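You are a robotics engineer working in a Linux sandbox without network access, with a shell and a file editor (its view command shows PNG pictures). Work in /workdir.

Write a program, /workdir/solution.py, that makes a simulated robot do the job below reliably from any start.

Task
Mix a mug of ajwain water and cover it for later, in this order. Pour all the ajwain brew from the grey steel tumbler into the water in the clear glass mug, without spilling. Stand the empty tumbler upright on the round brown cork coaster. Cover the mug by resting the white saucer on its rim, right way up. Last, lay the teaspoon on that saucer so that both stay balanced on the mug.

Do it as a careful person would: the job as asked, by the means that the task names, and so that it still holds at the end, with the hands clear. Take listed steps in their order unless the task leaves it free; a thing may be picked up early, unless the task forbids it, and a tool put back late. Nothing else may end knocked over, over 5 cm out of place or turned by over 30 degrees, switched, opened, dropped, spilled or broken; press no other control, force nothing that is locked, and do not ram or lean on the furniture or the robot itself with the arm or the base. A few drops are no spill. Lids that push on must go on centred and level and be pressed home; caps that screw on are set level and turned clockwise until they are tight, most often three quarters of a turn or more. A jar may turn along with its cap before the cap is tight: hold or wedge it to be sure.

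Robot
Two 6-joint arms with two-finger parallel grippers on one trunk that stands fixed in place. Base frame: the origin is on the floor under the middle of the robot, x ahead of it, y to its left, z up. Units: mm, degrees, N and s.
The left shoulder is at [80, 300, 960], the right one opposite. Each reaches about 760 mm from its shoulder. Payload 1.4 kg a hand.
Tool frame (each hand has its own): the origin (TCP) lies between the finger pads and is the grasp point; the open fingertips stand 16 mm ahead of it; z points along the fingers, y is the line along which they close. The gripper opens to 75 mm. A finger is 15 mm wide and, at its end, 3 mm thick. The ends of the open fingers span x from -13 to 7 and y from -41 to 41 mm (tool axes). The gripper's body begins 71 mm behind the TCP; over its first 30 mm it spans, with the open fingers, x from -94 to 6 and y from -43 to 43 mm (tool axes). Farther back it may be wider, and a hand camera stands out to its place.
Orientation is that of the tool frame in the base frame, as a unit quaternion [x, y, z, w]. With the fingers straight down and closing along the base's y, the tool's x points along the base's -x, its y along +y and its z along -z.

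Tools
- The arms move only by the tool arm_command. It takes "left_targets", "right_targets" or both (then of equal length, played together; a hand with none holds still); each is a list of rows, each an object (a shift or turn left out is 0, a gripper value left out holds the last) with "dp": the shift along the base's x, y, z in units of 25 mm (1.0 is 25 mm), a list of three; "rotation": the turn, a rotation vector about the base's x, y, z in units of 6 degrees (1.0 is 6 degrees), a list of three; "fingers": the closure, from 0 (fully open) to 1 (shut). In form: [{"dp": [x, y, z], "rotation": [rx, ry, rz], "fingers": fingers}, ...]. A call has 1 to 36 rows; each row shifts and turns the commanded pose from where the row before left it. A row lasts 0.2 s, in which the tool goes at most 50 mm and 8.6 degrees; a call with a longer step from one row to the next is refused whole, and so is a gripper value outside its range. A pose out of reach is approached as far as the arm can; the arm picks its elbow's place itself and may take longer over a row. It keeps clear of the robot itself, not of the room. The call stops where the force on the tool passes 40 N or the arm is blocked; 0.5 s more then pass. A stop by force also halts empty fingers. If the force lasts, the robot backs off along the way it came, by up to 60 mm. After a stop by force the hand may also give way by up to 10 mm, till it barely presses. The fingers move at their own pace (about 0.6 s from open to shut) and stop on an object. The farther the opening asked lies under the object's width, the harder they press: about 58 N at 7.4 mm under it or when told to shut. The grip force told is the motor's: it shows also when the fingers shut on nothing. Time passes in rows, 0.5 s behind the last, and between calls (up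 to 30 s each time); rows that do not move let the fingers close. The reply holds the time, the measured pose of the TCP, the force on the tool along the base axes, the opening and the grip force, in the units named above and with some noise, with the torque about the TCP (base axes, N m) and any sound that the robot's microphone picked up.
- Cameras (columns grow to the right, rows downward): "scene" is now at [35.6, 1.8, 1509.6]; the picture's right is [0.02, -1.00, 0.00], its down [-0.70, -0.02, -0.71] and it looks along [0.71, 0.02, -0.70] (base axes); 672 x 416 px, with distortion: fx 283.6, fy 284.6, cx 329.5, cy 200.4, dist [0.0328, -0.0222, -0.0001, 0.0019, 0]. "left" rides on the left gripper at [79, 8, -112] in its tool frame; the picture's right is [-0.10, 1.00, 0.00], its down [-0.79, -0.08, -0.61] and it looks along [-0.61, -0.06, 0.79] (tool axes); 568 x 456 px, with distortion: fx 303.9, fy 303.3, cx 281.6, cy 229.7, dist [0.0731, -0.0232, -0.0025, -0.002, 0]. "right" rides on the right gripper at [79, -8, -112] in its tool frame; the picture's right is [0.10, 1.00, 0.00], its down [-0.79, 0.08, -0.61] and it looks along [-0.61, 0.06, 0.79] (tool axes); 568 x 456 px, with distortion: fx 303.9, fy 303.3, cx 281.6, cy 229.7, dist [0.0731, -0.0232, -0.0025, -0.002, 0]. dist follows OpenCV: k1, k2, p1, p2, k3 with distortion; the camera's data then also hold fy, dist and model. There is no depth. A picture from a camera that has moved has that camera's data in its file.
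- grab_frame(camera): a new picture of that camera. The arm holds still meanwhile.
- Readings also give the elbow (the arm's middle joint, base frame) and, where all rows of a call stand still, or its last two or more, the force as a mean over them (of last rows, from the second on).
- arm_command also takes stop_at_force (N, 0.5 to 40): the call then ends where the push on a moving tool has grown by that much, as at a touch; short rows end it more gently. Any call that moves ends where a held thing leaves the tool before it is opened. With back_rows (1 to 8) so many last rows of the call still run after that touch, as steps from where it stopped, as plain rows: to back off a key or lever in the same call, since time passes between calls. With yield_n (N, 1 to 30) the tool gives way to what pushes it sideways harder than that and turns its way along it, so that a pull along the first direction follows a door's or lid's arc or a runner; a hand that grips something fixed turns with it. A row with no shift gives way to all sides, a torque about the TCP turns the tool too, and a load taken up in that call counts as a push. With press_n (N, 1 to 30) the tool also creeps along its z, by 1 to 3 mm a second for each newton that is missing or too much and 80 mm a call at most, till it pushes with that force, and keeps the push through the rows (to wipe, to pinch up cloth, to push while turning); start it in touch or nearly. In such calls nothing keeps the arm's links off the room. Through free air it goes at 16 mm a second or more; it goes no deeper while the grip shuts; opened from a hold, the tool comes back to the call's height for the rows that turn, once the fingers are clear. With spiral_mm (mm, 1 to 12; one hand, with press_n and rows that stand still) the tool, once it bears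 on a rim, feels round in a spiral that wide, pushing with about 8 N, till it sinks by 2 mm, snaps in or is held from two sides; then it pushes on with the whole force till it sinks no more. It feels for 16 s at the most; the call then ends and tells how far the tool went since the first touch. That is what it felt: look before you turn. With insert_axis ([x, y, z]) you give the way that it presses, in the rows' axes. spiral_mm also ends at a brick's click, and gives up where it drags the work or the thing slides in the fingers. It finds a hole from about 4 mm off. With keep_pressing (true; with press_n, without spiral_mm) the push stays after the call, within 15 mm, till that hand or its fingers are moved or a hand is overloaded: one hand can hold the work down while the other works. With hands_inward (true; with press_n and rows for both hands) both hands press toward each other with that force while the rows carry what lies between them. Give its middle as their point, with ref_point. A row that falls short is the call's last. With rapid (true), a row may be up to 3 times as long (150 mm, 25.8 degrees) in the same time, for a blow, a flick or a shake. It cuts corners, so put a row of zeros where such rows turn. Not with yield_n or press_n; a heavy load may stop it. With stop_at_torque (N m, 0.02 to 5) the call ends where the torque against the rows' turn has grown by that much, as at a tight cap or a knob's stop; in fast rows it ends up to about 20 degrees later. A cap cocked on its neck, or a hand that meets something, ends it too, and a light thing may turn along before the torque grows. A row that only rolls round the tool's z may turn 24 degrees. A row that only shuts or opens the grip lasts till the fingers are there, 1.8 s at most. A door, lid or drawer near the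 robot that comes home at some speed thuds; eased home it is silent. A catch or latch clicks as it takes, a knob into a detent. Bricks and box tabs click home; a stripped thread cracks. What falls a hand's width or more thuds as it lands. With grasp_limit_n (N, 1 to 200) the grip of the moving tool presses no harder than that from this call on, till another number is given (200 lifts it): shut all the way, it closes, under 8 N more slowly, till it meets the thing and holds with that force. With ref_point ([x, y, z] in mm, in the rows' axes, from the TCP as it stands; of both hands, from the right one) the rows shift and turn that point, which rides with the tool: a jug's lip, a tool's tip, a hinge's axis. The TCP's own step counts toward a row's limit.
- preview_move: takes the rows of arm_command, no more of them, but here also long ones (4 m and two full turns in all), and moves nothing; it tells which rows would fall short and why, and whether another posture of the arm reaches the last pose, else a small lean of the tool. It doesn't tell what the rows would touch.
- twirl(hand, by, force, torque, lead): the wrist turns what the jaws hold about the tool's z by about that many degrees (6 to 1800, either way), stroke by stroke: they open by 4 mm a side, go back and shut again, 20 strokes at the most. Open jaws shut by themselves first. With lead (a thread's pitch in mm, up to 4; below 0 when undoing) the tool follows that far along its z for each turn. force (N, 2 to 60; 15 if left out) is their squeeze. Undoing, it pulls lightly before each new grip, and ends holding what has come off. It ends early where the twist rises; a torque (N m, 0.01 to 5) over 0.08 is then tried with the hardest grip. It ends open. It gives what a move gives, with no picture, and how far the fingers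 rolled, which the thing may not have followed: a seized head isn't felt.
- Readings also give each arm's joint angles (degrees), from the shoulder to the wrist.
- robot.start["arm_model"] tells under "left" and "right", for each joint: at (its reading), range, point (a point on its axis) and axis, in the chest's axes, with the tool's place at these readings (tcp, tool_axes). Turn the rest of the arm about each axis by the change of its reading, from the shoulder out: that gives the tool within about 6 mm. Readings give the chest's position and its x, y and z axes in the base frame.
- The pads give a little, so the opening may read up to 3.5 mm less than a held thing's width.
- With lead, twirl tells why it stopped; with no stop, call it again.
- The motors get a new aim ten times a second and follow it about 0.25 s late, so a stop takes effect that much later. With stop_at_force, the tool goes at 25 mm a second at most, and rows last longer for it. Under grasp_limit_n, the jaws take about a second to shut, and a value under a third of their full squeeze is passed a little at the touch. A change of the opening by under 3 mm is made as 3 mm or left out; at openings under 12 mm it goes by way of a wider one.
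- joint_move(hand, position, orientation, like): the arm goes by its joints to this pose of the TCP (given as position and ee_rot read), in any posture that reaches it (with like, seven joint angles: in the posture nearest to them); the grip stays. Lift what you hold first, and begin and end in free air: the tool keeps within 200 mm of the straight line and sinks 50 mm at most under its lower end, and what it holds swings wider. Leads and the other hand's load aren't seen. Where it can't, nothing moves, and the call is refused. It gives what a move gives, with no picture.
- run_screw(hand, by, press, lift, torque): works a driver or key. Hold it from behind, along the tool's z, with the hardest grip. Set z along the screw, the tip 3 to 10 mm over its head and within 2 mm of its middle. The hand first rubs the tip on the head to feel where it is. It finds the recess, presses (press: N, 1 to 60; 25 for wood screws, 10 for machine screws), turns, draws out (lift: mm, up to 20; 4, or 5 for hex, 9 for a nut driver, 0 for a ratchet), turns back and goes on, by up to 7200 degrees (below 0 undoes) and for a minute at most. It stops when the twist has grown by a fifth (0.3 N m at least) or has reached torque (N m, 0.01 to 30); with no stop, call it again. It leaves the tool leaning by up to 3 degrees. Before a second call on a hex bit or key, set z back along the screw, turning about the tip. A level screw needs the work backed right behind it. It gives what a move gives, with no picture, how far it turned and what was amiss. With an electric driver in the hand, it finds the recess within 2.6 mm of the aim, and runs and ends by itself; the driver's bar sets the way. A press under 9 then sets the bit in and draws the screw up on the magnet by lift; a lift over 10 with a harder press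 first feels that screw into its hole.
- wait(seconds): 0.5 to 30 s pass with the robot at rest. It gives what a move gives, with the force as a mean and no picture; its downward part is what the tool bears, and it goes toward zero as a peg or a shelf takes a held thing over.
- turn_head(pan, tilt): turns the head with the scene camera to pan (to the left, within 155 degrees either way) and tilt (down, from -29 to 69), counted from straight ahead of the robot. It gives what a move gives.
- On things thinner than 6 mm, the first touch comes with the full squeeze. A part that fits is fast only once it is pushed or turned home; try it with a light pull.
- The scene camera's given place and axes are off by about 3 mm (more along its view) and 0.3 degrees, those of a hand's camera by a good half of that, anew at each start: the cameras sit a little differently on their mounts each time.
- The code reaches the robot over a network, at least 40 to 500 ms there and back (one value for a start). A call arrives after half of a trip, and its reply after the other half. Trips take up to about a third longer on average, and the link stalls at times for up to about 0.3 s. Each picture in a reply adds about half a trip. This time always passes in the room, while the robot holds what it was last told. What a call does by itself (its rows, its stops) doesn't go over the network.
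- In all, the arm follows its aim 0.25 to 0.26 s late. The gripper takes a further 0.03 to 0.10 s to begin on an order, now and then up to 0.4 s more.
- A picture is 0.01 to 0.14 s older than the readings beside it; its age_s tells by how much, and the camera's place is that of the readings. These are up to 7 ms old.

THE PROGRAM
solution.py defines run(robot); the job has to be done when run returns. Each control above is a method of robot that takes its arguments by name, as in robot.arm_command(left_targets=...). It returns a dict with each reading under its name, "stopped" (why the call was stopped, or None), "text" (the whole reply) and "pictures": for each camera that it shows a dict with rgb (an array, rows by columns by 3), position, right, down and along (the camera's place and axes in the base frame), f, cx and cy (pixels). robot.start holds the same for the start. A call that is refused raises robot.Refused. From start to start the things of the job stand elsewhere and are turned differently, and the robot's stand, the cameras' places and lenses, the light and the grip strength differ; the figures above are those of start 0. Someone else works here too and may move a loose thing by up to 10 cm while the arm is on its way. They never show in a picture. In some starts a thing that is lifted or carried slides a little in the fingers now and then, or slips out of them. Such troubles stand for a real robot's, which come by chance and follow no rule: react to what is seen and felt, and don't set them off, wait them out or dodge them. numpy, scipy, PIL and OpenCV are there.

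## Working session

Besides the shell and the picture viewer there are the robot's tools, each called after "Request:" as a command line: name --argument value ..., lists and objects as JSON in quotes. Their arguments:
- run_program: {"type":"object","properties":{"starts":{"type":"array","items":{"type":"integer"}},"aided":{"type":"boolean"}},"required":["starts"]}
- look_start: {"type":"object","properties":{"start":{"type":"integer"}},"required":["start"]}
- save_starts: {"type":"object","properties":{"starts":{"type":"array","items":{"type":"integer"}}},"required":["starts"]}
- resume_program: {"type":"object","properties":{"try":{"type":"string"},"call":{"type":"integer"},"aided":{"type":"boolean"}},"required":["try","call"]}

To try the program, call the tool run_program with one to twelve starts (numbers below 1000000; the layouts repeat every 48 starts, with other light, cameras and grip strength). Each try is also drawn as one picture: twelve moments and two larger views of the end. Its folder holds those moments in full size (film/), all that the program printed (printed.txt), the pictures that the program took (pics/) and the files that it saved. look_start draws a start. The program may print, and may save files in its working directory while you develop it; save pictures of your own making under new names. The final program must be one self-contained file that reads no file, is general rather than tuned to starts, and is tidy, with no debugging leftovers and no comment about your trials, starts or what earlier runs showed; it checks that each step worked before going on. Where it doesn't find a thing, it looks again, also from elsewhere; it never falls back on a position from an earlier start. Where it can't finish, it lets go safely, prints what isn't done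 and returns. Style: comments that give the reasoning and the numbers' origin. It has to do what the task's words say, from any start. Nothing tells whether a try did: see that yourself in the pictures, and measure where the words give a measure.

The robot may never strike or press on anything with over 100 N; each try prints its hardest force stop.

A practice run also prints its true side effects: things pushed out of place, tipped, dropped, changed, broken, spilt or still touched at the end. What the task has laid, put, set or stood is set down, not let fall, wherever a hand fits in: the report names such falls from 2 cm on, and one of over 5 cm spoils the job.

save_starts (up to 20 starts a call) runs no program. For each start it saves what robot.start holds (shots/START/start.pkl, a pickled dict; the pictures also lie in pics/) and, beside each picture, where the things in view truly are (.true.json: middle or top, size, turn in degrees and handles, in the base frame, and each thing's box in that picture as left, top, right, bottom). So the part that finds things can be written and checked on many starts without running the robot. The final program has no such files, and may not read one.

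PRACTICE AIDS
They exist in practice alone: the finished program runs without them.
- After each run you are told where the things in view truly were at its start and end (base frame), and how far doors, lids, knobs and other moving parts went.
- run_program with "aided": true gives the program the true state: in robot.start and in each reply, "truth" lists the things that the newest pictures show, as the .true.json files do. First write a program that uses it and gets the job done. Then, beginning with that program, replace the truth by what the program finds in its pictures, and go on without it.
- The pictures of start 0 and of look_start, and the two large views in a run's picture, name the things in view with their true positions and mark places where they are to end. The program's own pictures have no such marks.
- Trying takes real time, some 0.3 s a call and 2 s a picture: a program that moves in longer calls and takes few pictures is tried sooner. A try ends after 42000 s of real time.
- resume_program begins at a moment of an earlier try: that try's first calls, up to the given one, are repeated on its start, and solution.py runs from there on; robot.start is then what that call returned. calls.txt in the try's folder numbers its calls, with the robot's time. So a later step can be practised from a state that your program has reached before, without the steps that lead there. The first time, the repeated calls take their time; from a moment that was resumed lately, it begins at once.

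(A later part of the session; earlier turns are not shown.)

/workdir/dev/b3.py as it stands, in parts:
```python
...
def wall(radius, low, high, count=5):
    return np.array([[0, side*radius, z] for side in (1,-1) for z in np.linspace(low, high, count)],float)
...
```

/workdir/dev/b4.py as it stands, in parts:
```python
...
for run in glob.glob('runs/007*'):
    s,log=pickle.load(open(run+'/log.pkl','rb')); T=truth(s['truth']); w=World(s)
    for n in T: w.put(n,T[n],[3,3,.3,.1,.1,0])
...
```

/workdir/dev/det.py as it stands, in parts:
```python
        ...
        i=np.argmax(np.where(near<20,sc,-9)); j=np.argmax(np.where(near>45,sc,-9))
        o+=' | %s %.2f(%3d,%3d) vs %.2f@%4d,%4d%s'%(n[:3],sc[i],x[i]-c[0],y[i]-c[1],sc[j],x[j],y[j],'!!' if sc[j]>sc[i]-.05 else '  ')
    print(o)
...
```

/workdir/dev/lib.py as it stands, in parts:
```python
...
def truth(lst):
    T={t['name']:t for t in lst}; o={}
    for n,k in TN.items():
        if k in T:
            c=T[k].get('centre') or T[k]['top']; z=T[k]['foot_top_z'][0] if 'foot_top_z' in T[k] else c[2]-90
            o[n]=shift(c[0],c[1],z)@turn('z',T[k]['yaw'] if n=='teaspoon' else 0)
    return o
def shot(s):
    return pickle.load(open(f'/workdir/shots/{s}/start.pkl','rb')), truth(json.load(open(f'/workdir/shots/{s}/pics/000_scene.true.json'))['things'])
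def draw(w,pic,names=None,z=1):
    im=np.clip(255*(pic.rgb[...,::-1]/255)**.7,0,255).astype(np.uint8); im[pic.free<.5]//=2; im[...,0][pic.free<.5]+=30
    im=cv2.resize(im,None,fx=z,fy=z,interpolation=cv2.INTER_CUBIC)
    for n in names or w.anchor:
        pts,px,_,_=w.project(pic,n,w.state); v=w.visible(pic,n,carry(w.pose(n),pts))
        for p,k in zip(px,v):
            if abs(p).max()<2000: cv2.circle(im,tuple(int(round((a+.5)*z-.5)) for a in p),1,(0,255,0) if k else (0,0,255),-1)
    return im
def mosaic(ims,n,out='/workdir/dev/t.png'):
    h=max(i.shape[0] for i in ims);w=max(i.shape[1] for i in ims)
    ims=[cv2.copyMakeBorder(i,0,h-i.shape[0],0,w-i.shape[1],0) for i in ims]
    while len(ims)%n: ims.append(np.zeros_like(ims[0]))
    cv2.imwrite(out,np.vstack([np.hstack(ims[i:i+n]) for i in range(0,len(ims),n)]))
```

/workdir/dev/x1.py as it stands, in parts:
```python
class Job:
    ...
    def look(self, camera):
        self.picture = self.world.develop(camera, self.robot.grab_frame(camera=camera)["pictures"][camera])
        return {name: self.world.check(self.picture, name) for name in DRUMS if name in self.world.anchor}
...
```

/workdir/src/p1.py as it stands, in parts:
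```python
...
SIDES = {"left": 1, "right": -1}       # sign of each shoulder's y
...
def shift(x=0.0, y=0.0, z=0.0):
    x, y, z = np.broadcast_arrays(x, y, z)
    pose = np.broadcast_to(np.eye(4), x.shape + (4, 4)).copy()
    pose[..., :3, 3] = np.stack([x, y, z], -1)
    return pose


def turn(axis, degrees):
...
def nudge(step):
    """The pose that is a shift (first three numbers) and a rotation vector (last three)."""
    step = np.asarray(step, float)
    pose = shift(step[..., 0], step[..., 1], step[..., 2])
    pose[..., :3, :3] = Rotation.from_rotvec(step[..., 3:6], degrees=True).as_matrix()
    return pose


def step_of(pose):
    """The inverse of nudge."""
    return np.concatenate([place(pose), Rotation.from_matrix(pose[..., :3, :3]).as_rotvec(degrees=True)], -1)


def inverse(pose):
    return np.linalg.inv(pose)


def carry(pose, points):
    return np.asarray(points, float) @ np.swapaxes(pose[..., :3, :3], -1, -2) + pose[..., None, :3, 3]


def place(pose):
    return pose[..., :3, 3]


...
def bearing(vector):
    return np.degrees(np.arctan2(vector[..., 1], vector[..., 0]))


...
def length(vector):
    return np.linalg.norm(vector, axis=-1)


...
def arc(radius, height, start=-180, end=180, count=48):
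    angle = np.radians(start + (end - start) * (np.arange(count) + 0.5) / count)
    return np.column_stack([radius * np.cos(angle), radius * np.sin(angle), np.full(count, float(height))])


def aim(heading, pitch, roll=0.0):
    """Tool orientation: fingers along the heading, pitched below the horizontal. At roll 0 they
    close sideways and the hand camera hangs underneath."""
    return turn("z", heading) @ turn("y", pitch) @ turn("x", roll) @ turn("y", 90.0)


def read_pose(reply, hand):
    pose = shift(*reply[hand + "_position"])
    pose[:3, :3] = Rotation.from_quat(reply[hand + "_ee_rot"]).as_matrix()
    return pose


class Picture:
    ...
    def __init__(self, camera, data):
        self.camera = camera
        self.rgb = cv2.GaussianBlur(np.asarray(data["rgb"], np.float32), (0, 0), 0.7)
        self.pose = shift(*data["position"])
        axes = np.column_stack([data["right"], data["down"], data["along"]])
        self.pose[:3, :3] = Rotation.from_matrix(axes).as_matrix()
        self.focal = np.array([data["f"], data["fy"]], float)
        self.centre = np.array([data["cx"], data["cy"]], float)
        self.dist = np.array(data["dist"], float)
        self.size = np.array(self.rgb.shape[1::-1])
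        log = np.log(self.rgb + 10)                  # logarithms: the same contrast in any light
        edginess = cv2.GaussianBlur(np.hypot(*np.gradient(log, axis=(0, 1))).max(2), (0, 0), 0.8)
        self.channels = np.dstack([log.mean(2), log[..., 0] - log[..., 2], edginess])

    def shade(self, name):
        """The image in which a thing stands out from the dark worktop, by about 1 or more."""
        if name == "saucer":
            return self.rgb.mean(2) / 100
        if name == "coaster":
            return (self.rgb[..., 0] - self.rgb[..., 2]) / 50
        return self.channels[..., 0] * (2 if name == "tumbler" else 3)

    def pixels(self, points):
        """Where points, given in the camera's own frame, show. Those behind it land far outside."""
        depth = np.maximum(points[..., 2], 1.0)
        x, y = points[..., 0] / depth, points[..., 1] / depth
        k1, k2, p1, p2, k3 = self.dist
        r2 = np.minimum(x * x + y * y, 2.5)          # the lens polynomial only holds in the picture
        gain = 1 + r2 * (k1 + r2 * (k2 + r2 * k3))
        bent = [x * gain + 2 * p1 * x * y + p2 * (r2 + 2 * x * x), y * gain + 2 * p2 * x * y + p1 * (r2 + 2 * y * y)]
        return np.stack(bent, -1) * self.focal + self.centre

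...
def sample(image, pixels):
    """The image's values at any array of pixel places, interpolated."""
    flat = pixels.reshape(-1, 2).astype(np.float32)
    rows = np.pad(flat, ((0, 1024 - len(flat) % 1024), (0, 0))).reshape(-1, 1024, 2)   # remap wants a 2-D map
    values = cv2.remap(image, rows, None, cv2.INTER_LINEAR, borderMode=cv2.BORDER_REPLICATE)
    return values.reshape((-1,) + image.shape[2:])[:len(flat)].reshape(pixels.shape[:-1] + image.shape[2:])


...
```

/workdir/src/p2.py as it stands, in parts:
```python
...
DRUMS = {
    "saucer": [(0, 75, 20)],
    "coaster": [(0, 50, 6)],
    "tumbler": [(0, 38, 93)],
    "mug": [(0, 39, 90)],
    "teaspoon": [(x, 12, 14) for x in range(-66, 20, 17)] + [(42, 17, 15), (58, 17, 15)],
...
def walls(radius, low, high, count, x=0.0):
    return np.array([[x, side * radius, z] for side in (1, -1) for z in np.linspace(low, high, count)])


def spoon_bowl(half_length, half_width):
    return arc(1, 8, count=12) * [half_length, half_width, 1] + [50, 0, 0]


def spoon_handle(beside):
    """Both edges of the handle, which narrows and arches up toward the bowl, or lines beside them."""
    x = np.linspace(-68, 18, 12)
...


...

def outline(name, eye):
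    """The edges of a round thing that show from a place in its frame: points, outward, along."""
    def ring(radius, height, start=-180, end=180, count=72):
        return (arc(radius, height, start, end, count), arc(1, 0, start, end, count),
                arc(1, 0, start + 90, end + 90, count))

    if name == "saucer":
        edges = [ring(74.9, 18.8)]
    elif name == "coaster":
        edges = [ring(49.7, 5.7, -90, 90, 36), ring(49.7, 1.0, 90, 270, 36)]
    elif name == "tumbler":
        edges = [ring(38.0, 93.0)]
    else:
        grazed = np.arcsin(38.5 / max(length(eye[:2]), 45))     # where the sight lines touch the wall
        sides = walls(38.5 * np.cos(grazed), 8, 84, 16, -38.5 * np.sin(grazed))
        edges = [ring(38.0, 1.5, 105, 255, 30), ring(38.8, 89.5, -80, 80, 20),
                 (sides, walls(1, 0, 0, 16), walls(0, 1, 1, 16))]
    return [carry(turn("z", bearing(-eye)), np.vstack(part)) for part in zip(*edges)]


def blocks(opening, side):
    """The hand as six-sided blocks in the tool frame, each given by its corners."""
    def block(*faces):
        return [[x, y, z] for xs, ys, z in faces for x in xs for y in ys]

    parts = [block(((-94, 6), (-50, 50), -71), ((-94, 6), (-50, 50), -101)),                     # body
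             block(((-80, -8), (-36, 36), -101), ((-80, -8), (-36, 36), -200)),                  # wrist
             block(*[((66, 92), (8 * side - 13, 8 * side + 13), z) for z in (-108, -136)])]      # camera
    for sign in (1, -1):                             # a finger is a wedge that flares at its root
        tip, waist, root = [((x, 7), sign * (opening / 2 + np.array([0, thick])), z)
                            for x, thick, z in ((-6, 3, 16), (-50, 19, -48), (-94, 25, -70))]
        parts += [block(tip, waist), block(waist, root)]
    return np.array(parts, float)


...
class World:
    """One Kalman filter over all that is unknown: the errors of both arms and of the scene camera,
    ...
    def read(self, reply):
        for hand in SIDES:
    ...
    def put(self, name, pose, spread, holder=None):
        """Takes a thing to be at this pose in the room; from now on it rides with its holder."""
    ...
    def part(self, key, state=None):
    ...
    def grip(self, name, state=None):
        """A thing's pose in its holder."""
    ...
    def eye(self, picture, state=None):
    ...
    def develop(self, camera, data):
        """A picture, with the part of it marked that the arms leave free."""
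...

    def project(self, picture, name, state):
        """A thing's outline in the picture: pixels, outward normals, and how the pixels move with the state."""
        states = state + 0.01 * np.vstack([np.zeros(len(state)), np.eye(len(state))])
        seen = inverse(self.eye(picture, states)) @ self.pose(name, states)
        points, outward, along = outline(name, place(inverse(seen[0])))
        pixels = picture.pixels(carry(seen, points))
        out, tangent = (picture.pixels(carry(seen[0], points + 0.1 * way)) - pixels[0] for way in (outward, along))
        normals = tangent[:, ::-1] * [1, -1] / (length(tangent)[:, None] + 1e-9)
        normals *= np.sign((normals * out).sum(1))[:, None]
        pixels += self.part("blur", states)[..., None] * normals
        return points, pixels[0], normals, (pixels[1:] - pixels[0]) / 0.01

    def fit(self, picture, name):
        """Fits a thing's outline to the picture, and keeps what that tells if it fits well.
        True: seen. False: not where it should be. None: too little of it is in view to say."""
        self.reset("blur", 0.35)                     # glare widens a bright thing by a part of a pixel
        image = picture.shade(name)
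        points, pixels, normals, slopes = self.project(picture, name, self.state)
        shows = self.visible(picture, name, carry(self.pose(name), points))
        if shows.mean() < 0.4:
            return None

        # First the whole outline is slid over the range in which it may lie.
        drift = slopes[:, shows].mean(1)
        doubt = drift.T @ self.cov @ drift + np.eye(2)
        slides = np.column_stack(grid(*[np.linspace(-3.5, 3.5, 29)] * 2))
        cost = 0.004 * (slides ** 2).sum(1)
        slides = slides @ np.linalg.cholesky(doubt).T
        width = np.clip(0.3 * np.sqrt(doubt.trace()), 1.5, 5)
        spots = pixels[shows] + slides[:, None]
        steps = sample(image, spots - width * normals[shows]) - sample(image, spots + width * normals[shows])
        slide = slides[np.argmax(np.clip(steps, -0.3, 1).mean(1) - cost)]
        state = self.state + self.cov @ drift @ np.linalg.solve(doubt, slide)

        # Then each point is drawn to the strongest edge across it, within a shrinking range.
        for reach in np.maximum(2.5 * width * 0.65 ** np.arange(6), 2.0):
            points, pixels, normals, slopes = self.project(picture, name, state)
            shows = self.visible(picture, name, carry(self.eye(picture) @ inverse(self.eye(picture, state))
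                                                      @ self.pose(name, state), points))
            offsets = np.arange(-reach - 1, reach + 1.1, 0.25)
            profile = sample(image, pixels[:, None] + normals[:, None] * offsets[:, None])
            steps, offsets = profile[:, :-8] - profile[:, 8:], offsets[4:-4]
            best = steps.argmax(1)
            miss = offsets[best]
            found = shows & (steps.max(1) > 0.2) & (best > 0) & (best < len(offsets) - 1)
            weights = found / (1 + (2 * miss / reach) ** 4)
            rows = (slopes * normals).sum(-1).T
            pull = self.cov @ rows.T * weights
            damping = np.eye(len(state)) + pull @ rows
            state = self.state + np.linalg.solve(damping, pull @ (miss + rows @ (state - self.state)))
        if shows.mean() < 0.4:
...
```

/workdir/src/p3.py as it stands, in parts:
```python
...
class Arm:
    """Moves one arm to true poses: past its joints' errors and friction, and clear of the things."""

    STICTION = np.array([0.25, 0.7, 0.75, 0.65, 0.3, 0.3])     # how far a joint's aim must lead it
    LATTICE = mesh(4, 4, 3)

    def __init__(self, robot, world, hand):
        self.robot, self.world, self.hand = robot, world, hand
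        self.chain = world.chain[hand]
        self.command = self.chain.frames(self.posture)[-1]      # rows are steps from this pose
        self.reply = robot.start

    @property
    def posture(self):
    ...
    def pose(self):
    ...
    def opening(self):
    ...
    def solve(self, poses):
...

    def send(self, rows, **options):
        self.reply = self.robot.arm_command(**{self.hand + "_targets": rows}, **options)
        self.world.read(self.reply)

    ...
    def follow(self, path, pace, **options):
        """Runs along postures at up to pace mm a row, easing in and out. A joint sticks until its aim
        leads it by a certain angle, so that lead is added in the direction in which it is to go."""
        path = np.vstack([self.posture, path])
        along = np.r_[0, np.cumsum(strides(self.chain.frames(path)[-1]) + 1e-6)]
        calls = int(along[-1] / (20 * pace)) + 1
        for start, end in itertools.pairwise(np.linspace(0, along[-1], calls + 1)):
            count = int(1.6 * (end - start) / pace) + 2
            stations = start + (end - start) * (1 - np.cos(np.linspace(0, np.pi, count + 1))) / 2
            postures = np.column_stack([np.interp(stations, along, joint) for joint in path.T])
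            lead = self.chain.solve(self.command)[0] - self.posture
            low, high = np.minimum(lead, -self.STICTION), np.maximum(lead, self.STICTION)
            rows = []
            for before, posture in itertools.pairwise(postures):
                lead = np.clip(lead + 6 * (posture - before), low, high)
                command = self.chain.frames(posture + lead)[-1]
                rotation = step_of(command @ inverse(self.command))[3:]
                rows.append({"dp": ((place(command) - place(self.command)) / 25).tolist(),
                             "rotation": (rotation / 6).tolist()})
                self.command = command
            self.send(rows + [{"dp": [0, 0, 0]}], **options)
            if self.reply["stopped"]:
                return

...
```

View /workdir/dev/t.png

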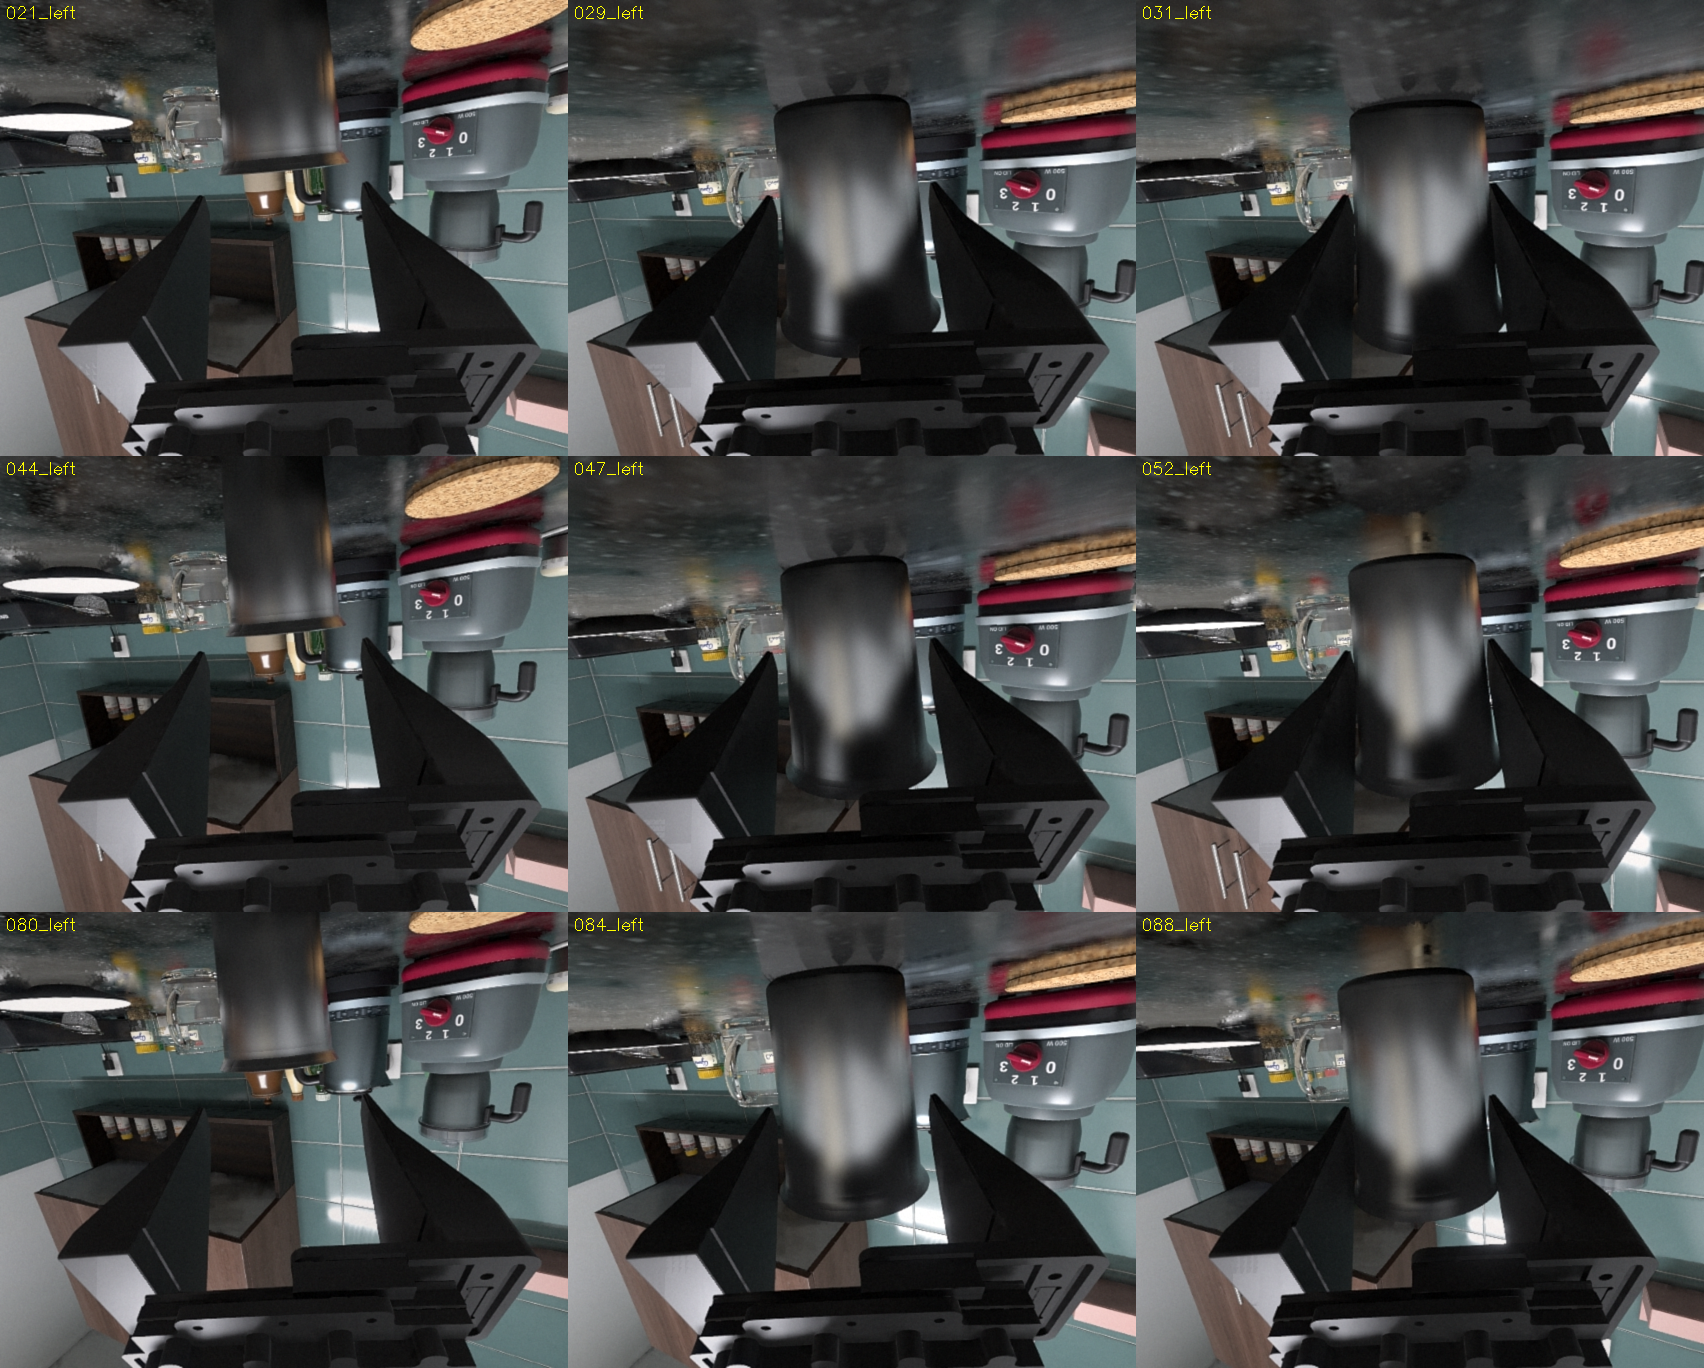

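```bash
cd /workdir; cat >> dev/lib.py <<'E'
def load(run):
    """start and calls of a run, with pictures put back"""
    if not os.path.isdir(run): run=glob.glob('/workdir/runs/'+run+'*')[0]
    s,log=pickle.load(open(run+'/log.pkl','rb')); files=sorted(f for f in glob.glob(run+'/pics/*.png') if not os.path.basename(f).startswith('000'))
    for k,kw,r in log:
        if k=='grab_frame':
            f=files.pop(0); assert f.endswith(kw['camera']+'.png'),f
            r['pictures'][kw['camera']]['rgb']=cv2.imread(f)[...,::-1]; r['file']=os.path.basename(f)[:-4]
    return s,log
def frames(run,names=('saucer','coaster','tumbler','mug')):
    """runs the filter over a run's pictures, things starting from the truth; yields before each picture's fits"""
    s,log=load(run); w=World(s); T=truth(s['truth']); T.update(truth(next(r for k,_,r in log if k=='grab_frame')['truth']))
    for n in T: w.put(n,T[n],[1,1,.3,.1,.1,0])
    for k,kw,r in log:
        if k=='grab_frame':
            pic=w.develop(kw['camera'],r['pictures'][kw['camera']]); yield w,pic,r
            for n in names: w.fit(pic,n)
        elif isinstance(r,dict): w.read(r)
def rectify(w,pic,pose,half=60,lo=-15,hi=110,z=5):
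    """view of the vertical plane through a thing, facing the eye"""
    e=place(inverse(pose)@w.eye(pic)); F=pose@turn('z',bearing(-e))
    y,h=np.meshgrid(np.arange(half,-half,-1/z),np.arange(hi,lo,-1/z)); X=np.stack([0*y,y,h],-1)
    uv=pic.pixels(carry(inverse(w.eye(pic))@F,X.reshape(-1,3))).reshape(y.shape+(2,))
    return np.clip(255*(sample(pic.rgb,uv)[...,::-1]/255)**.6,0,255).astype(np.uint8),length(e[:2]),e[2]
E
cat > dev/b6.py <<'E'
from lib import *
ims=[]
for w,pic,r in frames('009'):
    if r['file'][:3] in('021','047','084'):
        T=truth(r['truth']); im,d,h=rectify(w,pic,T['tumbler']); print(d,h,w.part('left')[10:15])
        for y in range(-40,41,5):
            for z in range(0,100,10): cv2.circle(im,((60-y)*5,(110-z)*5),1+(y%10==0),(0,255,0),-1)
        ims.append(im)
mosaic(ims,3)
E
python dev/b6.py
```

```text
183.39087653735137 89.00602908683481 [ 1.62 -1.28  1.92  0.52 -0.67]
145.9502625046785 21.570905622155124 [ 1.45 -1.96  1.28  0.47 -0.53]
142.93927078052394 20.566492574084123 [ 0.56 -2.15  1.66  0.54 -0.42]
```

View /workdir/dev/t.png

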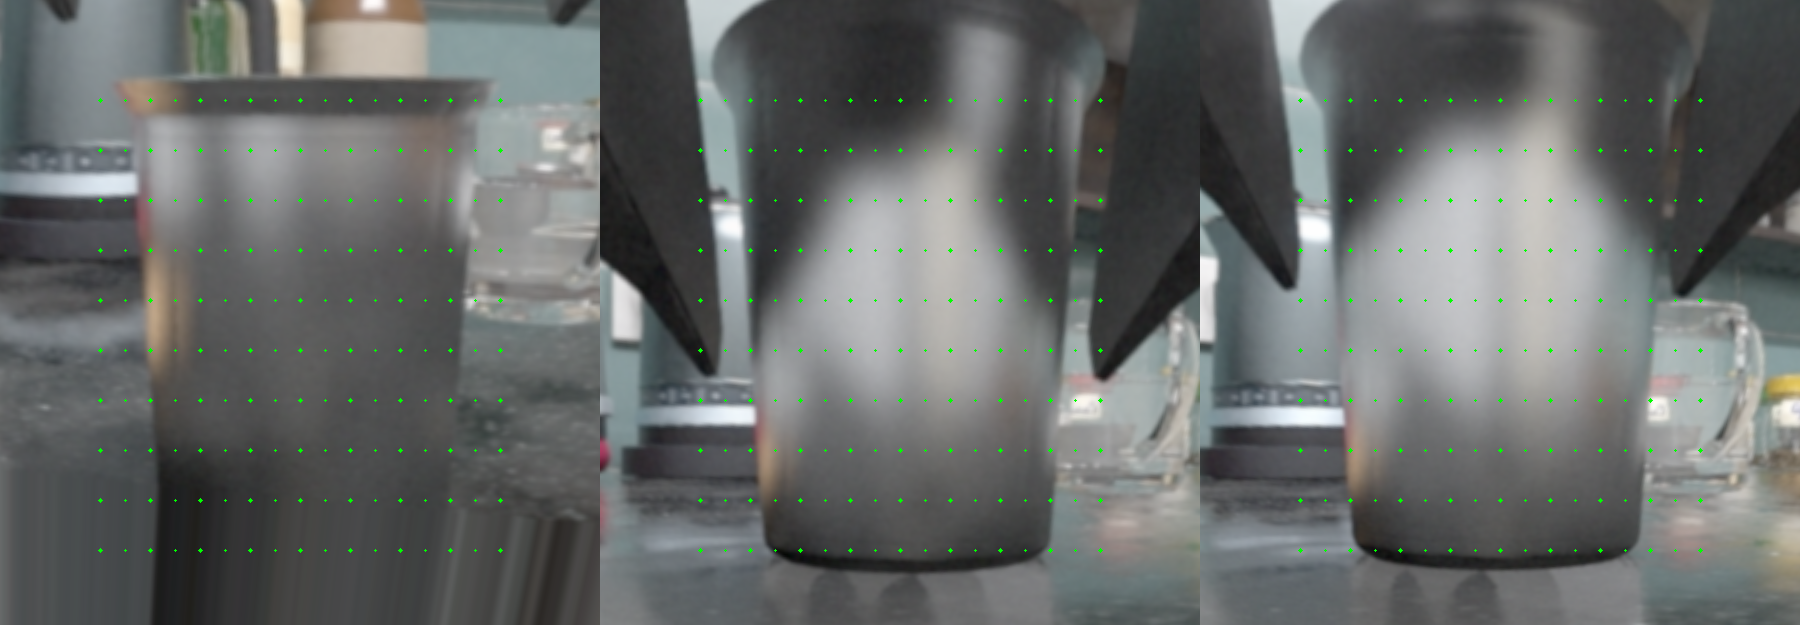

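```bash
cd /workdir; cat > dev/b7.py <<'E'
from lib import *
def leads(run):
    s,log=load(run); w=World(s); cmd={h:read_pose(s,h) for h in SIDES}; out=[]
    for i,(k,kw,r) in enumerate(log):
        if k!='arm_command': continue
        h='left' if 'left_targets' in kw else 'right'; ch=w.chain[h]; prev=[]
        for row in kw[h+'_targets']:
            prev.append(ch.solve(cmd[h])[0])
            p=place(cmd[h])+25*np.array(row.get('dp',[0,0,0])); cmd[h]=nudge(np.r_[0,0,0,6*np.array(row.get('rotation',[0,0,0]))])@cmd[h]; cmd[h][:3,3]=p
        q0=w.posture[h]; w.read(r); q=w.posture[h]; F=ch.frames(q)
        ax=np.array([f[:3,k] for f,k in zip(F,(2,1,1,1,2,0))]); lev=(place(F[6])-np.array([place(f) for f in F[:6]]))/1000
        tq=(np.cross(lev,np.array(r.get(h+'_mean force',r[h+'_wrist_force'])))*ax).sum(1)+ax@np.array(r[h+'_ft_torque'])
        g=(np.cross(lev,[0,0,-1.])*ax).sum(1)
        out.append((i,h,ch.solve(cmd[h])[0]-q,tq,q-q0,g,w.opening[h],r))
    return out
if __name__=='__main__':
    np.set_printoptions(precision=2)
    o=leads(sys.argv[1])
    L=np.array([x[2] for x in o if x[1]=='left']);Tq=np.array([x[3] for x in o if x[1]=='left'])
    for j in range(6):
        p=np.polyfit(Tq[:,j],L[:,j],1); print(j,p,np.std(L[:,j]-np.polyval(p,Tq[:,j])))
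    for x in o[:42]: print(x[0],x[1][0],'lead',x[2],'moved',np.round(x[4],1),'g',x[5][1:4],x[6])
E
python dev/b7.py 009
```

```text
0 [-0.31  0.03] 0.14437525866107226
1 [-0.64  0.03] 0.4474818624164045
2 [-0.53  0.06] 0.3363597731165246
3 [-0.45 -0.05] 1.1523268316143347
4 [ 0.88 -0.02] 0.24786609853503216
5 [-1.41  0.01] 0.17794697322429798
0 l lead [ 0.42 -0.46  0.37 -0.47 -0.22  0.11] moved [ 48.1 -13.7   8.1  -9.9   1.2  -0.5] g [0.22 0.26 0.02] 75.0
1 r lead [-0.07 -0.5   0.25 -0.47  0.29  0.5 ] moved [-11.9 -10.2   4.8 -10.6  -0.8  35.4] g [0.22 0.26 0.02] 75.0
4 l lead [-0.01  0.63 -0.52 -0.19  0.01  0.1 ] moved [-58.4  32.1 -33.  -22.   10.2  -8.1] g [0.46 0.35 0.11] 75.0
5 l lead [-0.08  0.36  0.42 -0.46  0.1  -0.15] moved [-42.5  23.7 -24.9 -15.5   7.2  -5.4] g [0.6  0.41 0.17] 75.0
7 l lead [ 0.17 -0.64  0.37 -0.32 -0.39  0.16] moved [ 49.1 -42.8  60.   -6.9 -32.6  96.1] g [0.44 0.42 0.17] 75.0
9 l lead [-0.11  0.57 -0.06 -0.07  0.17 -0.37] moved [ -31.2   32.5  -52.8   15.3   27.5 -166. ] g [0.58 0.42 0.18] 75.0
11 l lead [ 0.   -0.3   0.19  0.23  0.01  0.12] moved [ 11.8 -42.8  45.2   2.  -13.9  81.8] g [0.35 0.38 0.14] 75.0
13 l lead [-0.03 -0.84  0.84 -0.52 -0.01 -0.18] moved [ -0.8  -2.   35.1 -53.9   1.2  -1. ] g [0.41 0.45 0.2 ] 75.0
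15 l lead [ 0.03  0.45 -0.21 -0.87  0.09  0.02] moved [  0.1  16.4  -0.2 -16.2  -0.5  -0.1] g [0.46 0.42 0.2 ] 75.0
16 l lead [ 0.01 -0.7   0.77 -0.67  0.19  0.15] moved [-0.3 -0.3  0.5 -0.4  0.5  0.3] g [0.46 0.42 0.2 ] 75.0
17 l lead [ 0.24 -0.68  0.25  0.52 -0.32 -0.02] moved [ 0.3 -0.   0.5  0.2 -0.1 -0.4] g [0.46 0.42 0.2 ] 75.0
18 l lead [-0.04 -0.52 -0.74  0.47  0.2   0.1 ] moved [ 0.2 -0.1 -0.5 -0.1 -0.5  0.5] g [0.46 0.42 0.2 ] 75.0
19 l lead [-0.13  0.08 -0.52  0.55  0.21 -0.28] moved [-0.3  0.1 -0.1  0.2  0.6 -0.2] g [0.46 0.42 0.2 ] 75.0
21 l lead [-0.12  0.06 -0.47  0.43  0.28 -0.36] moved [-0.   0.  -0.   0.1 -0.1  0.1] g [0.46 0.42 0.2 ] 67.2
23 l lead [ 0.02 -1.17 -0.78 -1.1  -0.18  0.19] moved [ 0.2 -2.2 -3.4  7.8  0.1 -0.4] g [0.45 0.43 0.2 ] 67.0
25 l lead [ 0.01  0.63  0.69 -0.9  -0.16  0.23] moved [-0.4  2.2  3.4 -8.  -0.3  0.5] g [0.46 0.42 0.2 ] 66.6
26 l lead [ 0.31  0.26  0.21  0.53  0.22 -0.2 ] moved [ 0.2 -0.1  0.1  0.   0.2 -0.1] g [0.46 0.42 0.2 ] 66.6
27 l lead [ 0.22  0.24  0.3   0.19  0.24 -0.25] moved [ 0.1  0.  -0.1  0.3 -0.   0. ] g [0.46 0.42 0.2 ] 75.0
28 l lead [ 0.16 -0.47 -0.81  1.01 -0.19 -0.12] moved [  0.4 -16.6   0.   15.9  -0.4  -0.2] g [0.41 0.45 0.2 ] 75.0
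31 l lead [-0.11 -0.49  0.25  0.49  0.2   0.22] moved [-0.2 -1.8  2.   1.2  0.3  0.2] g [0.4  0.45 0.2 ] 75.0
33 l lead [-0.07  0.58 -0.62 -0.73 -0.11 -0.21] moved [ -0.3  16.8  -0.  -17.4   0.5  -0.3] g [0.45 0.42 0.2 ] 75.0
35 l lead [-0.12  0.52 -0.59 -0.17 -0.1  -0.17] moved [ 0.   0.1 -0.  -0.6 -0.  -0. ] g [0.45 0.42 0.2 ] 65.5
37 l lead [ 0.08 -0.97 -0.97 -1.08 -0.28  0.01] moved [ 0.1 -2.4 -3.2  7.8 -0.1 -0. ] g [0.45 0.43 0.2 ] 65.5
39 l lead [-0.11  0.78  0.28 -0.37  0.14  0.15] moved [-0.3  2.3  3.7 -8.5  0.1  0.1] g [0.45 0.42 0.2 ] 65.3
40 l lead [-0.04  0.77  0.28 -0.37 -0.08  0.21] moved [-0.1  0.   0.  -0.   0.2 -0.1] g [0.45 0.42 0.2 ] 75.0
41 l lead [ 0.19 -0.54 -0.52  0.59 -0.39  0.18] moved [  0.6 -16.7  -1.2  18.3  -0.8   0.4] g [0.4  0.45 0.2 ] 75.0
44 l lead [-0.12 -0.46  0.77 -1.21 -0.02 -0.05] moved [ -0.2  -3.3   8.1 -11.2  -0.3  -0.5] g [0.39 0.46 0.22] 75.0
46 l lead [-0.05  1.13 -0.38  0.36  0.02  0.13] moved [ -0.3  19.1  -4.7 -17.1   0.8   0.4] g [0.46 0.44 0.22] 75.0
47 l lead [ 0.22  0.73  0.67  1.14 -0.5  -0.15] moved [ 0.2  0.8  0.5  1.1 -0.1 -0.3] g [0.46 0.43 0.22] 75.0
48 l lead [-0.01 -0.84  0.09  1.01 -0.15  0.2 ] moved [-0.  -0.3 -0.   0.6 -0.5  0.2] g [0.46 0.43 0.22] 75.0
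49 l lead [-0.03 -0.76 -0.4  -0.05  0.19 -0.09] moved [-0.1 -0.2 -0.   0.1  0.5 -0.3] g [0.46 0.43 0.22] 75.0
51 l lead [-0.06 -0.74 -0.42 -0.04  0.22 -0.1 ] moved [ 0. -0.  0. -0. -0.  0.] g [0.46 0.43 0.22] 68.7
53 l lead [ 0.09 -1.21 -1.21 -0.53 -0.06  0.01] moved [ 0.2 -2.5 -2.8  7.4 -0.1 -0. ] g [0.45 0.44 0.21] 68.7
55 l lead [-0.12  0.87  0.41 -0.51  0.15 -0.09] moved [-0.3  2.3  3.2 -7.6  0.2  0.1] g [0.45 0.43 0.22] 67.8
56 l lead [ 0.13  0.9  -0.69  0.08 -0.42 -0.34] moved [ 0.3  0.1 -0.4  0.4 -0.  -0.1] g [0.46 0.43 0.22] 67.8
57 l lead [ 0.12  0.73 -0.68  0.22 -0.19 -0.04] moved [ 0.   0.2 -0.  -0.1 -0.2 -0.3] g [0.46 0.43 0.22] 75.0
58 l lead [ 0.26 -0.6   0.35  0.65 -0.25  0.14] moved [  0.2 -19.5   4.8  14.6  -0.3   0.7] g [0.39 0.46 0.22] 75.0
61 l lead [ 0.18 -0.78  0.79  0.39 -0.25 -0.3 ] moved [ 0.2 -1.7  1.   0.7 -0.2 -0.1] g [0.39 0.46 0.22] 75.0
63 l lead [ 0.24  0.64 -0.32 -1.16 -0.41 -0.07] moved [ -0.9  19.6  -4.4 -15.4   1.1  -0.3] g [0.45 0.43 0.22] 75.0
64 l lead [ 0.24  0.25  0.51 -0.81 -0.25  0.37] moved [ 0.5 -0.   0.7 -0.9 -0.9  0.2] g [0.45 0.43 0.22] 75.0
66 l lead [ 0.27  0.27  0.23 -0.38 -0.28  0.34] moved [-0.  -0.   0.3 -0.4  0.   0. ] g [0.45 0.43 0.22] 66.6
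68 l lead [ 0.19 -0.93 -1.03 -1.23 -0.12  0.15] moved [ 0.1 -2.8 -3.   8.3 -0.2  0.2] g [0.44 0.44 0.21] 66.6
```

```bash
cd /workdir; python - <<'E'
s=open('src/p1.py').read()
s=s.replace('''        log = np.log(self.rgb + 10)                  # logarithms: the same contrast in any light
''','''        self.log = log = np.log(self.rgb + 10)       # logarithms: the same contrast in any light
''')
a=s.index("    def shade"); b=s.index("    def pixels")
s=s[:a]+'''    def contrast(self, kind, inner, outer):
        """The step across a thing's edge between pairs of pixels; a clear one is about 1 or more."""
        if kind == "mirror":                         # may be lighter or darker than what is behind it
            return 1.5 * length(sample(self.log, inner) - sample(self.log, outer))
        if kind in ("saucer", "coaster"):            # white, and orange
            return (sample(self.rgb, inner) - sample(self.rgb, outer)) @ (
                [0.0033] * 3 if kind == "saucer" else [0.02, 0, -0.02])
        return (sample(self.log, inner) - sample(self.log, outer)).mean(-1) * (2 if kind == "tumbler" else 3)

'''+s[b:]
open('src/p1.py','w').write(s)
s=open('src/p2.py').read()
a=s.index("def outline"); b=s.index("def blocks")
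s=s[:a]+'''def looks(name, eye):
    """How a thing's edges show from a place in its frame. From low down, the tumbler's lip does not shine."""
    return "mirror" if name == "tumbler" and eye[2] - 93 < 0.25 * length(eye[:2]) else name


def outline(kind, eye):
    """The edges of a round thing that show from a place in its frame: points, outward, along."""
    def ring(radius, height, start=-180, end=180, count=72):
        return (arc(radius, height, start, end, count), arc(1, 0, start, end, count),
                arc(1, 0, start + 90, end + 90, count))

    def sides(low_radius, high_radius):
        """Where the sight lines graze the wall."""
        radius = np.tile(np.linspace(low_radius, high_radius, 16), 2)
        grazed = np.arcsin(radius / max(length(eye[:2]), 45))
        points = walls(1, 6, 82, 16)
        points[:, 0], points[:, 1] = -radius * np.sin(grazed), points[:, 1] * radius * np.cos(grazed)
        return points, walls(1, 0, 0, 16), walls(0, 1, 1, 16)

    if kind == "saucer":
        edges = [ring(74.9, 18.8)]
    elif kind == "coaster":
        edges = [ring(49.7, 5.7, -90, 90, 36), ring(49.7, 1.0, 90, 270, 36)]
    elif kind == "tumbler":
        edges = [ring(38.0, 93.0)]
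    elif kind == "mirror":
        top = ring(37.5, 93.3, 95, 265, 20) if eye[2] < 93 else ring(37.5, 93.3, -85, 85, 20)
        edges = [ring(26.5, 0.2, 110, 250, 20), top, sides(28.2, 33.1)]
    else:
        edges = [ring(38.0, 1.5, 105, 255, 30), ring(38.8, 89.5, -80, 80, 20), sides(38.5, 38.5)]
    return [carry(turn("z", bearing(-eye)), np.vstack(part)) for part in zip(*edges)]


'''+s[b:]
s=s.replace("def project(self, picture, name, state):","def project(self, picture, name, kind, state):").replace("outline(name, place(inverse(seen[0])))","outline(kind, place(inverse(seen[0])))")
s=s.replace('''        image = picture.shade(name)
''','''        kind = looks(name, place(inverse(self.pose(name)) @ self.eye(picture)))
''').replace("self.project(picture, name, self.state)","self.project(picture, name, kind, self.state)").replace("self.project(picture, name, state)","self.project(picture, name, kind, state)")
s=s.replace("steps = sample(image, spots - width * normals[shows]) - sample(image, spots + width * normals[shows])","steps = picture.contrast(kind, spots - width * normals[shows], spots + width * normals[shows])")
s=s.replace('''            offsets = np.arange(-reach - 1, reach + 1.1, 0.25)
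            profile = sample(image, pixels[:, None] + normals[:, None] * offsets[:, None])
            steps, offsets = profile[:, :-8] - profile[:, 8:], offsets[4:-4]
''','''            offsets = np.arange(-reach, reach + 0.1, 0.25)
            spots = pixels[:, None] + normals[:, None] * offsets[:, None]
            steps = picture.contrast(kind, spots - normals[:, None], spots + normals[:, None])
''')
open('src/p2.py','w').write(s)
s=open('src/p3.py').read()
s=s.replace('''    LATTICE = ''','''    SOFTNESS = np.array([0.72, 0.72, 0.72, 5.7, 5.7, 5.7])     # degrees that a joint gives per N m
    LATTICE = ''')
s=s.replace('''        self.reply = robot.start
''','''        self.bearing = np.zeros(6)                              # its lead that holds up the load
        self.reply = robot.start
''')
s=s.replace('''    def send(''','''    def droop(self, posture):
        """How far the held thing's weight pulls the joints from their aim."""
        if not self.held:
            return np.zeros(6)
        frames = np.array(self.chain.frames(posture))
        middle = place(frames[6] @ self.world.grip(self.held) @ shift(0, 0, 0.4 * DRUMS[self.held][0][2]))
        axes = frames[range(6), :3, [2, 1, 1, 1, 2, 0]]
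        torques = np.cross(middle - place(frames[:6]), [0, 0, -self.world.load[self.hand] / 1000])
        return self.SOFTNESS * (torques * axes).sum(1)

    def send(''')
s=s.replace("lead = self.chain.solve(self.command)[0] - self.posture\n","lead = self.chain.solve(self.command)[0] - self.posture - self.bearing\n")
s=s.replace("                command = self.chain.frames(posture + lead)[-1]\n","                self.bearing = -self.droop(posture)\n                command = self.chain.frames(posture + lead + self.bearing)[-1]\n")
open('src/p3.py','w').write(s)
s=open('dev/lib.py').read()
s=s.replace("        pts,px,_,_=w.project(pic,n,w.state);","        if n=='teaspoon': pts=np.vstack([spoon_handle(0),spoon_bowl(24,16)]); px=pic.pixels(carry(inverse(w.eye(pic))@w.pose(n),pts))\n        else: pts,px,_,_=w.project(pic,n,looks(n,place(inverse(w.pose(n))@w.eye(pic))),w.state)\n       ")
open('dev/lib.py','w').write(s)
E
cat > dev/b6.py <<'E'
from lib import *
ims=[]
for w,pic,r in frames('009',('saucer','coaster','mug')):
    T=truth(r['truth'])
    if 'tumbler' not in T or pic.camera=='scene': continue
    o=r['file']
    for d in [(0,0),(25,20),(0,35),(45,0),(-20,-50)]:
        st=copy.deepcopy((w.state,w.cov,w.anchor))
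        w.put('tumbler',T['tumbler']@shift(2+d[0],-2+d[1]),[4,4,.5,1,1,0]); w.last=[0]; k=w.fit(pic,'tumbler')
        o+=' | %s %.2f'%(k,w.last[0])+(str(step_of(inverse(T['tumbler'])@w.pose('tumbler'))[:5]) if d==(0,0) else '')
        if d==(0,0) and r['file'][:3] in('021','047','084','029','031','080'): ims.append(draw(w,pic,['tumbler']))
        w.state,w.cov,w.anchor=st
    print(o)
mosaic(ims,3)
E
python dev/b6.py
```

```text
010_left | None 0.00[ 2. -2.  0.  0.  0.] | None 0.00 | None 0.00 | None 0.00 | None 0.00
013_left | True 0.87[ 2.28 -1.33 -0.04 -0.47 -0.16] | True 0.90 | True 0.87 | False 0.49 | False 0.30
016_left | None 0.00[ 2. -2.  0.  0.  0.] | None 0.00 | None 0.00 | None 0.00 | None 0.00
019_left | True 1.00[ 0.33  1.67  0.07 -0.12 -0.61] | False 0.22 | False 0.21 | False 0.26 | False 0.31
021_left | True 0.81[-1.41 -0.14  0.03 -0.42 -0.29] | False 0.34 | False 0.43 | False 0.59 | False 0.41
029_left | True 0.80[ 0.69 -0.59  0.22 -0.03  0.06] | False 0.21 | False 0.17 | False 0.51 | False 0.33
031_left | True 0.83[0.87 0.46 0.65 1.59 0.07] | False 0.23 | False 0.29 | False 0.29 | False 0.23
034_left | True 0.78[2.25 0.29 1.39 1.06 0.51] | False 0.30 | False 0.21 | False 0.45 | False 0.29
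040_left | True 0.81[-0.81  0.86 -0.16 -0.17 -0.48] | False 0.33 | False 0.32 | True 0.67 | False 0.36
044_left | True 0.87[-0.96 -0.39 -0.09 -0.52 -0.92] | False 0.32 | False 0.39 | False 0.49 | False 0.41
047_left | True 0.85[ 1.21 -1.78  0.   -0.19 -0.28] | False 0.27 | False 0.35 | False 0.28 | False 0.24
049_left | True 0.83[ 1.14 -1.36  0.24  0.05 -0.16] | False 0.25 | False 0.20 | False 0.36 | False 0.31
052_left | True 0.76[ 1.09 -0.17  0.99 -0.    0.47] | False 0.29 | False 0.19 | False 0.40 | False 0.36
057_left | True 0.87[-1.47  1.73 -0.12  0.04 -0.08] | False 0.33 | False 0.36 | False 0.57 | False 0.37
060_left | True 0.87[-0.69  0.4  -0.15 -0.34 -0.74] | False 0.27 | False 0.16 | False 0.59 | False 0.51
066_left | True 0.92[ 1.5  -0.64  0.28 -0.12 -0.15] | False 0.25 | False 0.25 | False 0.42 | False 0.31
069_left | True 0.83[ 0.07 -1.34  0.73 -0.52  0.91] | False 0.27 | False 0.24 | False 0.43 | False 0.17
071_left | True 0.76[1.49 0.28 1.29 0.13 1.36] | False 0.31 | False 0.22 | False 0.43 | False 0.21
077_left | True 0.87[-0.44  1.47 -0.23 -0.48 -0.8 ] | False 0.19 | False 0.32 | False 0.59 | False 0.46
080_left | True 0.87[-0.25  1.52 -0.11 -0.57 -0.58] | False 0.25 | False 0.20 | False 0.57 | False 0.51
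084_left | True 0.92[ 2.31  0.31  0.18 -0.19 -0.34] | False 0.32 | False 0.29 | False 0.40 | False 0.31
086_left | True 0.85[ 1.51  0.49  0.18 -0.02  0.59] | False 0.27 | False 0.31 | False 0.42 | False 0.22
088_left | True 0.84[1.22 0.58 0.96 0.03 1.13] | False 0.32 | False 0.28 | False 0.40 | False 0.18
094_left | True 0.87[ 0.17  1.75 -0.16 -0.28 -0.49] | False 0.27 | False 0.18 | True 0.61 | False 0.49
097_left | True 0.85[ 0.27  1.77 -0.2  -0.5  -0.72] | False 0.32 | False 0.36 | False 0.48 | False 0.45
107_left | True 0.97[-0.87  1.51 -0.26  0.19  1.02] | False 0.29 | False 0.28 | False 0.46 | False 0.20
109_left | True 0.91[-0.24  2.11 -0.36  0.72  0.89] | False 0.21 | False 0.20 | False 0.33 | False 0.29
111_left | True 0.83[-0.47  2.19  0.57  0.56  0.47] | False 0.14 | False 0.20 | False 0.34 | False 0.22
117_left | True 0.86[-1.63  1.31  0.42  0.78  0.17] | False 0.24 | False 0.23 | False 0.35 | False 0.23
```

```bash
cd /workdir; cat > dev/b8.py <<'E'
from lib import *
rows=[]
for s in range(48):
    d,T=shot(s); D={n:[length(place(T[n])[:2]-[60,300*g]) for g in (1,-1)] for n in T}
    P={n:place(T[n])[:2] for n in T}
    rows.append((min(D['mug']),s,D,length(P['mug']-P['tumbler']),length(P['mug']-P['saucer']),length(P['mug']-P['coaster']),length(P['tumbler']-P['coaster']),length(P['tumbler']-P['teaspoon']),length(P['saucer']-P['teaspoon']),bearing(T['teaspoon'][:3,0])))
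for r in sorted(rows,reverse=True)[:48:2]:
    print('%2d'%r[1],' '.join('%s %3d/%3d'%(n[:3],*v) for n,v in r[2].items()),'| m-t %3d m-s %3d m-c %3d t-c %3d t-sp %3d s-sp %3d yaw %4d'%r[3:])
print(np.min([r[3:] for r in rows],0))
E
python dev/b8.py
```

```text
22 sau 874/630 coa 573/699 tum 466/559 mug 776/728 tea 644/529 | m-t 310 m-s 251 m-c 238 t-c 147 t-sp 209 s-sp 236 yaw  -82
19 sau 800/626 coa 635/851 tum 488/764 mug 713/704 tea 517/492 | m-t 336 m-s 197 m-c 279 t-c 148 t-sp 319 s-sp 283 yaw  -10
47 sau 824/609 coa 619/823 tum 459/534 mug 712/692 tea 581/381 | m-t 256 m-s 235 m-c 269 t-c 289 t-sp 225 s-sp 270 yaw   78
35 sau 778/627 coa 584/829 tum 459/569 mug 679/710 tea 543/412 | m-t 222 m-s 214 m-c 255 t-c 260 t-sp 203 s-sp 262 yaw  -64
 3 sau 732/544 coa 567/703 tum 377/572 mug 664/686 tea 605/348 | m-t 288 m-s 235 m-c 133 t-c 198 t-sp 358 s-sp 200 yaw    5
14 sau 818/573 coa 735/770 tum 458/628 mug 748/649 tea 749/427 | m-t 328 m-s 176 m-c 172 t-c 276 t-sp 470 s-sp 149 yaw -128
26 sau 794/567 coa 627/773 tum 440/572 mug 657/644 tea 537/386 | m-t 219 m-s 243 m-c 188 t-c 223 t-sp 235 s-sp 266 yaw  102
 6 sau 928/630 coa 774/740 tum 671/599 mug 794/634 tea 676/368 | m-t 133 m-s 196 m-c 163 t-c 142 t-sp 268 s-sp 283 yaw -105
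 2 sau 782/576 coa 634/805 tum 442/565 mug 622/666 tea 547/352 | m-t 181 m-s 281 m-c 168 t-c 252 t-sp 261 s-sp 270 yaw  -58
36 sau 840/631 coa 643/707 tum 401/666 mug 652/617 tea 533/393 | m-t 317 m-s 230 m-c 117 t-c 263 t-sp 347 s-sp 322 yaw  175
44 sau 776/469 coa 608/698 tum 440/647 mug 738/607 tea 524/489 | m-t 372 m-s 209 m-c 245 t-c 173 t-sp 217 s-sp 296 yaw  160
27 sau 818/560 coa 609/769 tum 488/633 mug 634/605 tea 526/444 | m-t 184 m-s 268 m-c 220 t-c 146 t-sp 218 s-sp 293 yaw   47
40 sau 734/604 coa 756/777 tum 423/610 mug 602/617 tea 571/518 | m-t 196 m-s 168 m-c 174 t-c 333 t-sp 215 s-sp 163 yaw  -95
41 sau 822/608 coa 627/743 tum 469/649 mug 649/600 tea 548/360 | m-t 238 m-s 212 m-c 192 t-c 158 t-sp 335 s-sp 304 yaw   69
 1 sau 849/641 coa 615/645 tum 533/691 mug 688/594 tea 559/465 | m-t 264 m-s 177 m-c 131 t-c 135 t-sp 262 s-sp 291 yaw  119
34 sau 758/592 coa 771/805 tum 492/659 mug 581/611 tea 602/385 | m-t 138 m-s 226 m-c 213 t-c 281 t-sp 355 s-sp 216 yaw  107
45 sau 777/687 coa 725/854 tum 456/671 mug 577/644 tea 546/464 | m-t 157 m-s 221 m-c 211 t-c 269 t-sp 274 s-sp 261 yaw  156
15 sau 757/614 coa 627/780 tum 516/670 mug 581/569 tea 604/402 | m-t 165 m-s 186 m-c 228 t-c 123 t-sp 341 s-sp 218 yaw  169
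42 sau 773/579 coa 592/795 tum 340/564 mug 559/565 tea 442/464 | m-t 229 m-s 244 m-c 254 t-c 282 t-sp 154 s-sp 331 yaw   37
38 sau 820/524 coa 623/773 tum 424/677 mug 652/556 tea 664/367 | m-t 343 m-s 234 m-c 286 t-c 200 t-sp 489 s-sp 176 yaw  116
23 sau 881/645 coa 617/765 tum 442/577 mug 675/542 tea 560/458 | m-t 274 m-s 209 m-c 317 t-c 209 t-sp 200 s-sp 321 yaw   84
17 sau 776/626 coa 585/695 tum 386/554 mug 556/516 tea 527/390 | m-t 193 m-s 220 m-c 190 t-c 208 t-sp 237 s-sp 284 yaw  -98
16 sau 807/549 coa 654/737 tum 512/635 mug 623/504 tea 518/389 | m-t 230 m-s 197 m-c 259 t-c 144 t-sp 260 s-sp 290 yaw   83
43 sau 800/615 coa 583/648 tum 397/634 mug 511/490 tea 586/367 | m-t 221 m-s 289 m-c 157 t-c 203 t-sp 380 s-sp 268 yaw -142
[ 133.26  168.55  117.18  123.76  133.36  149.47 -179.  ]
```

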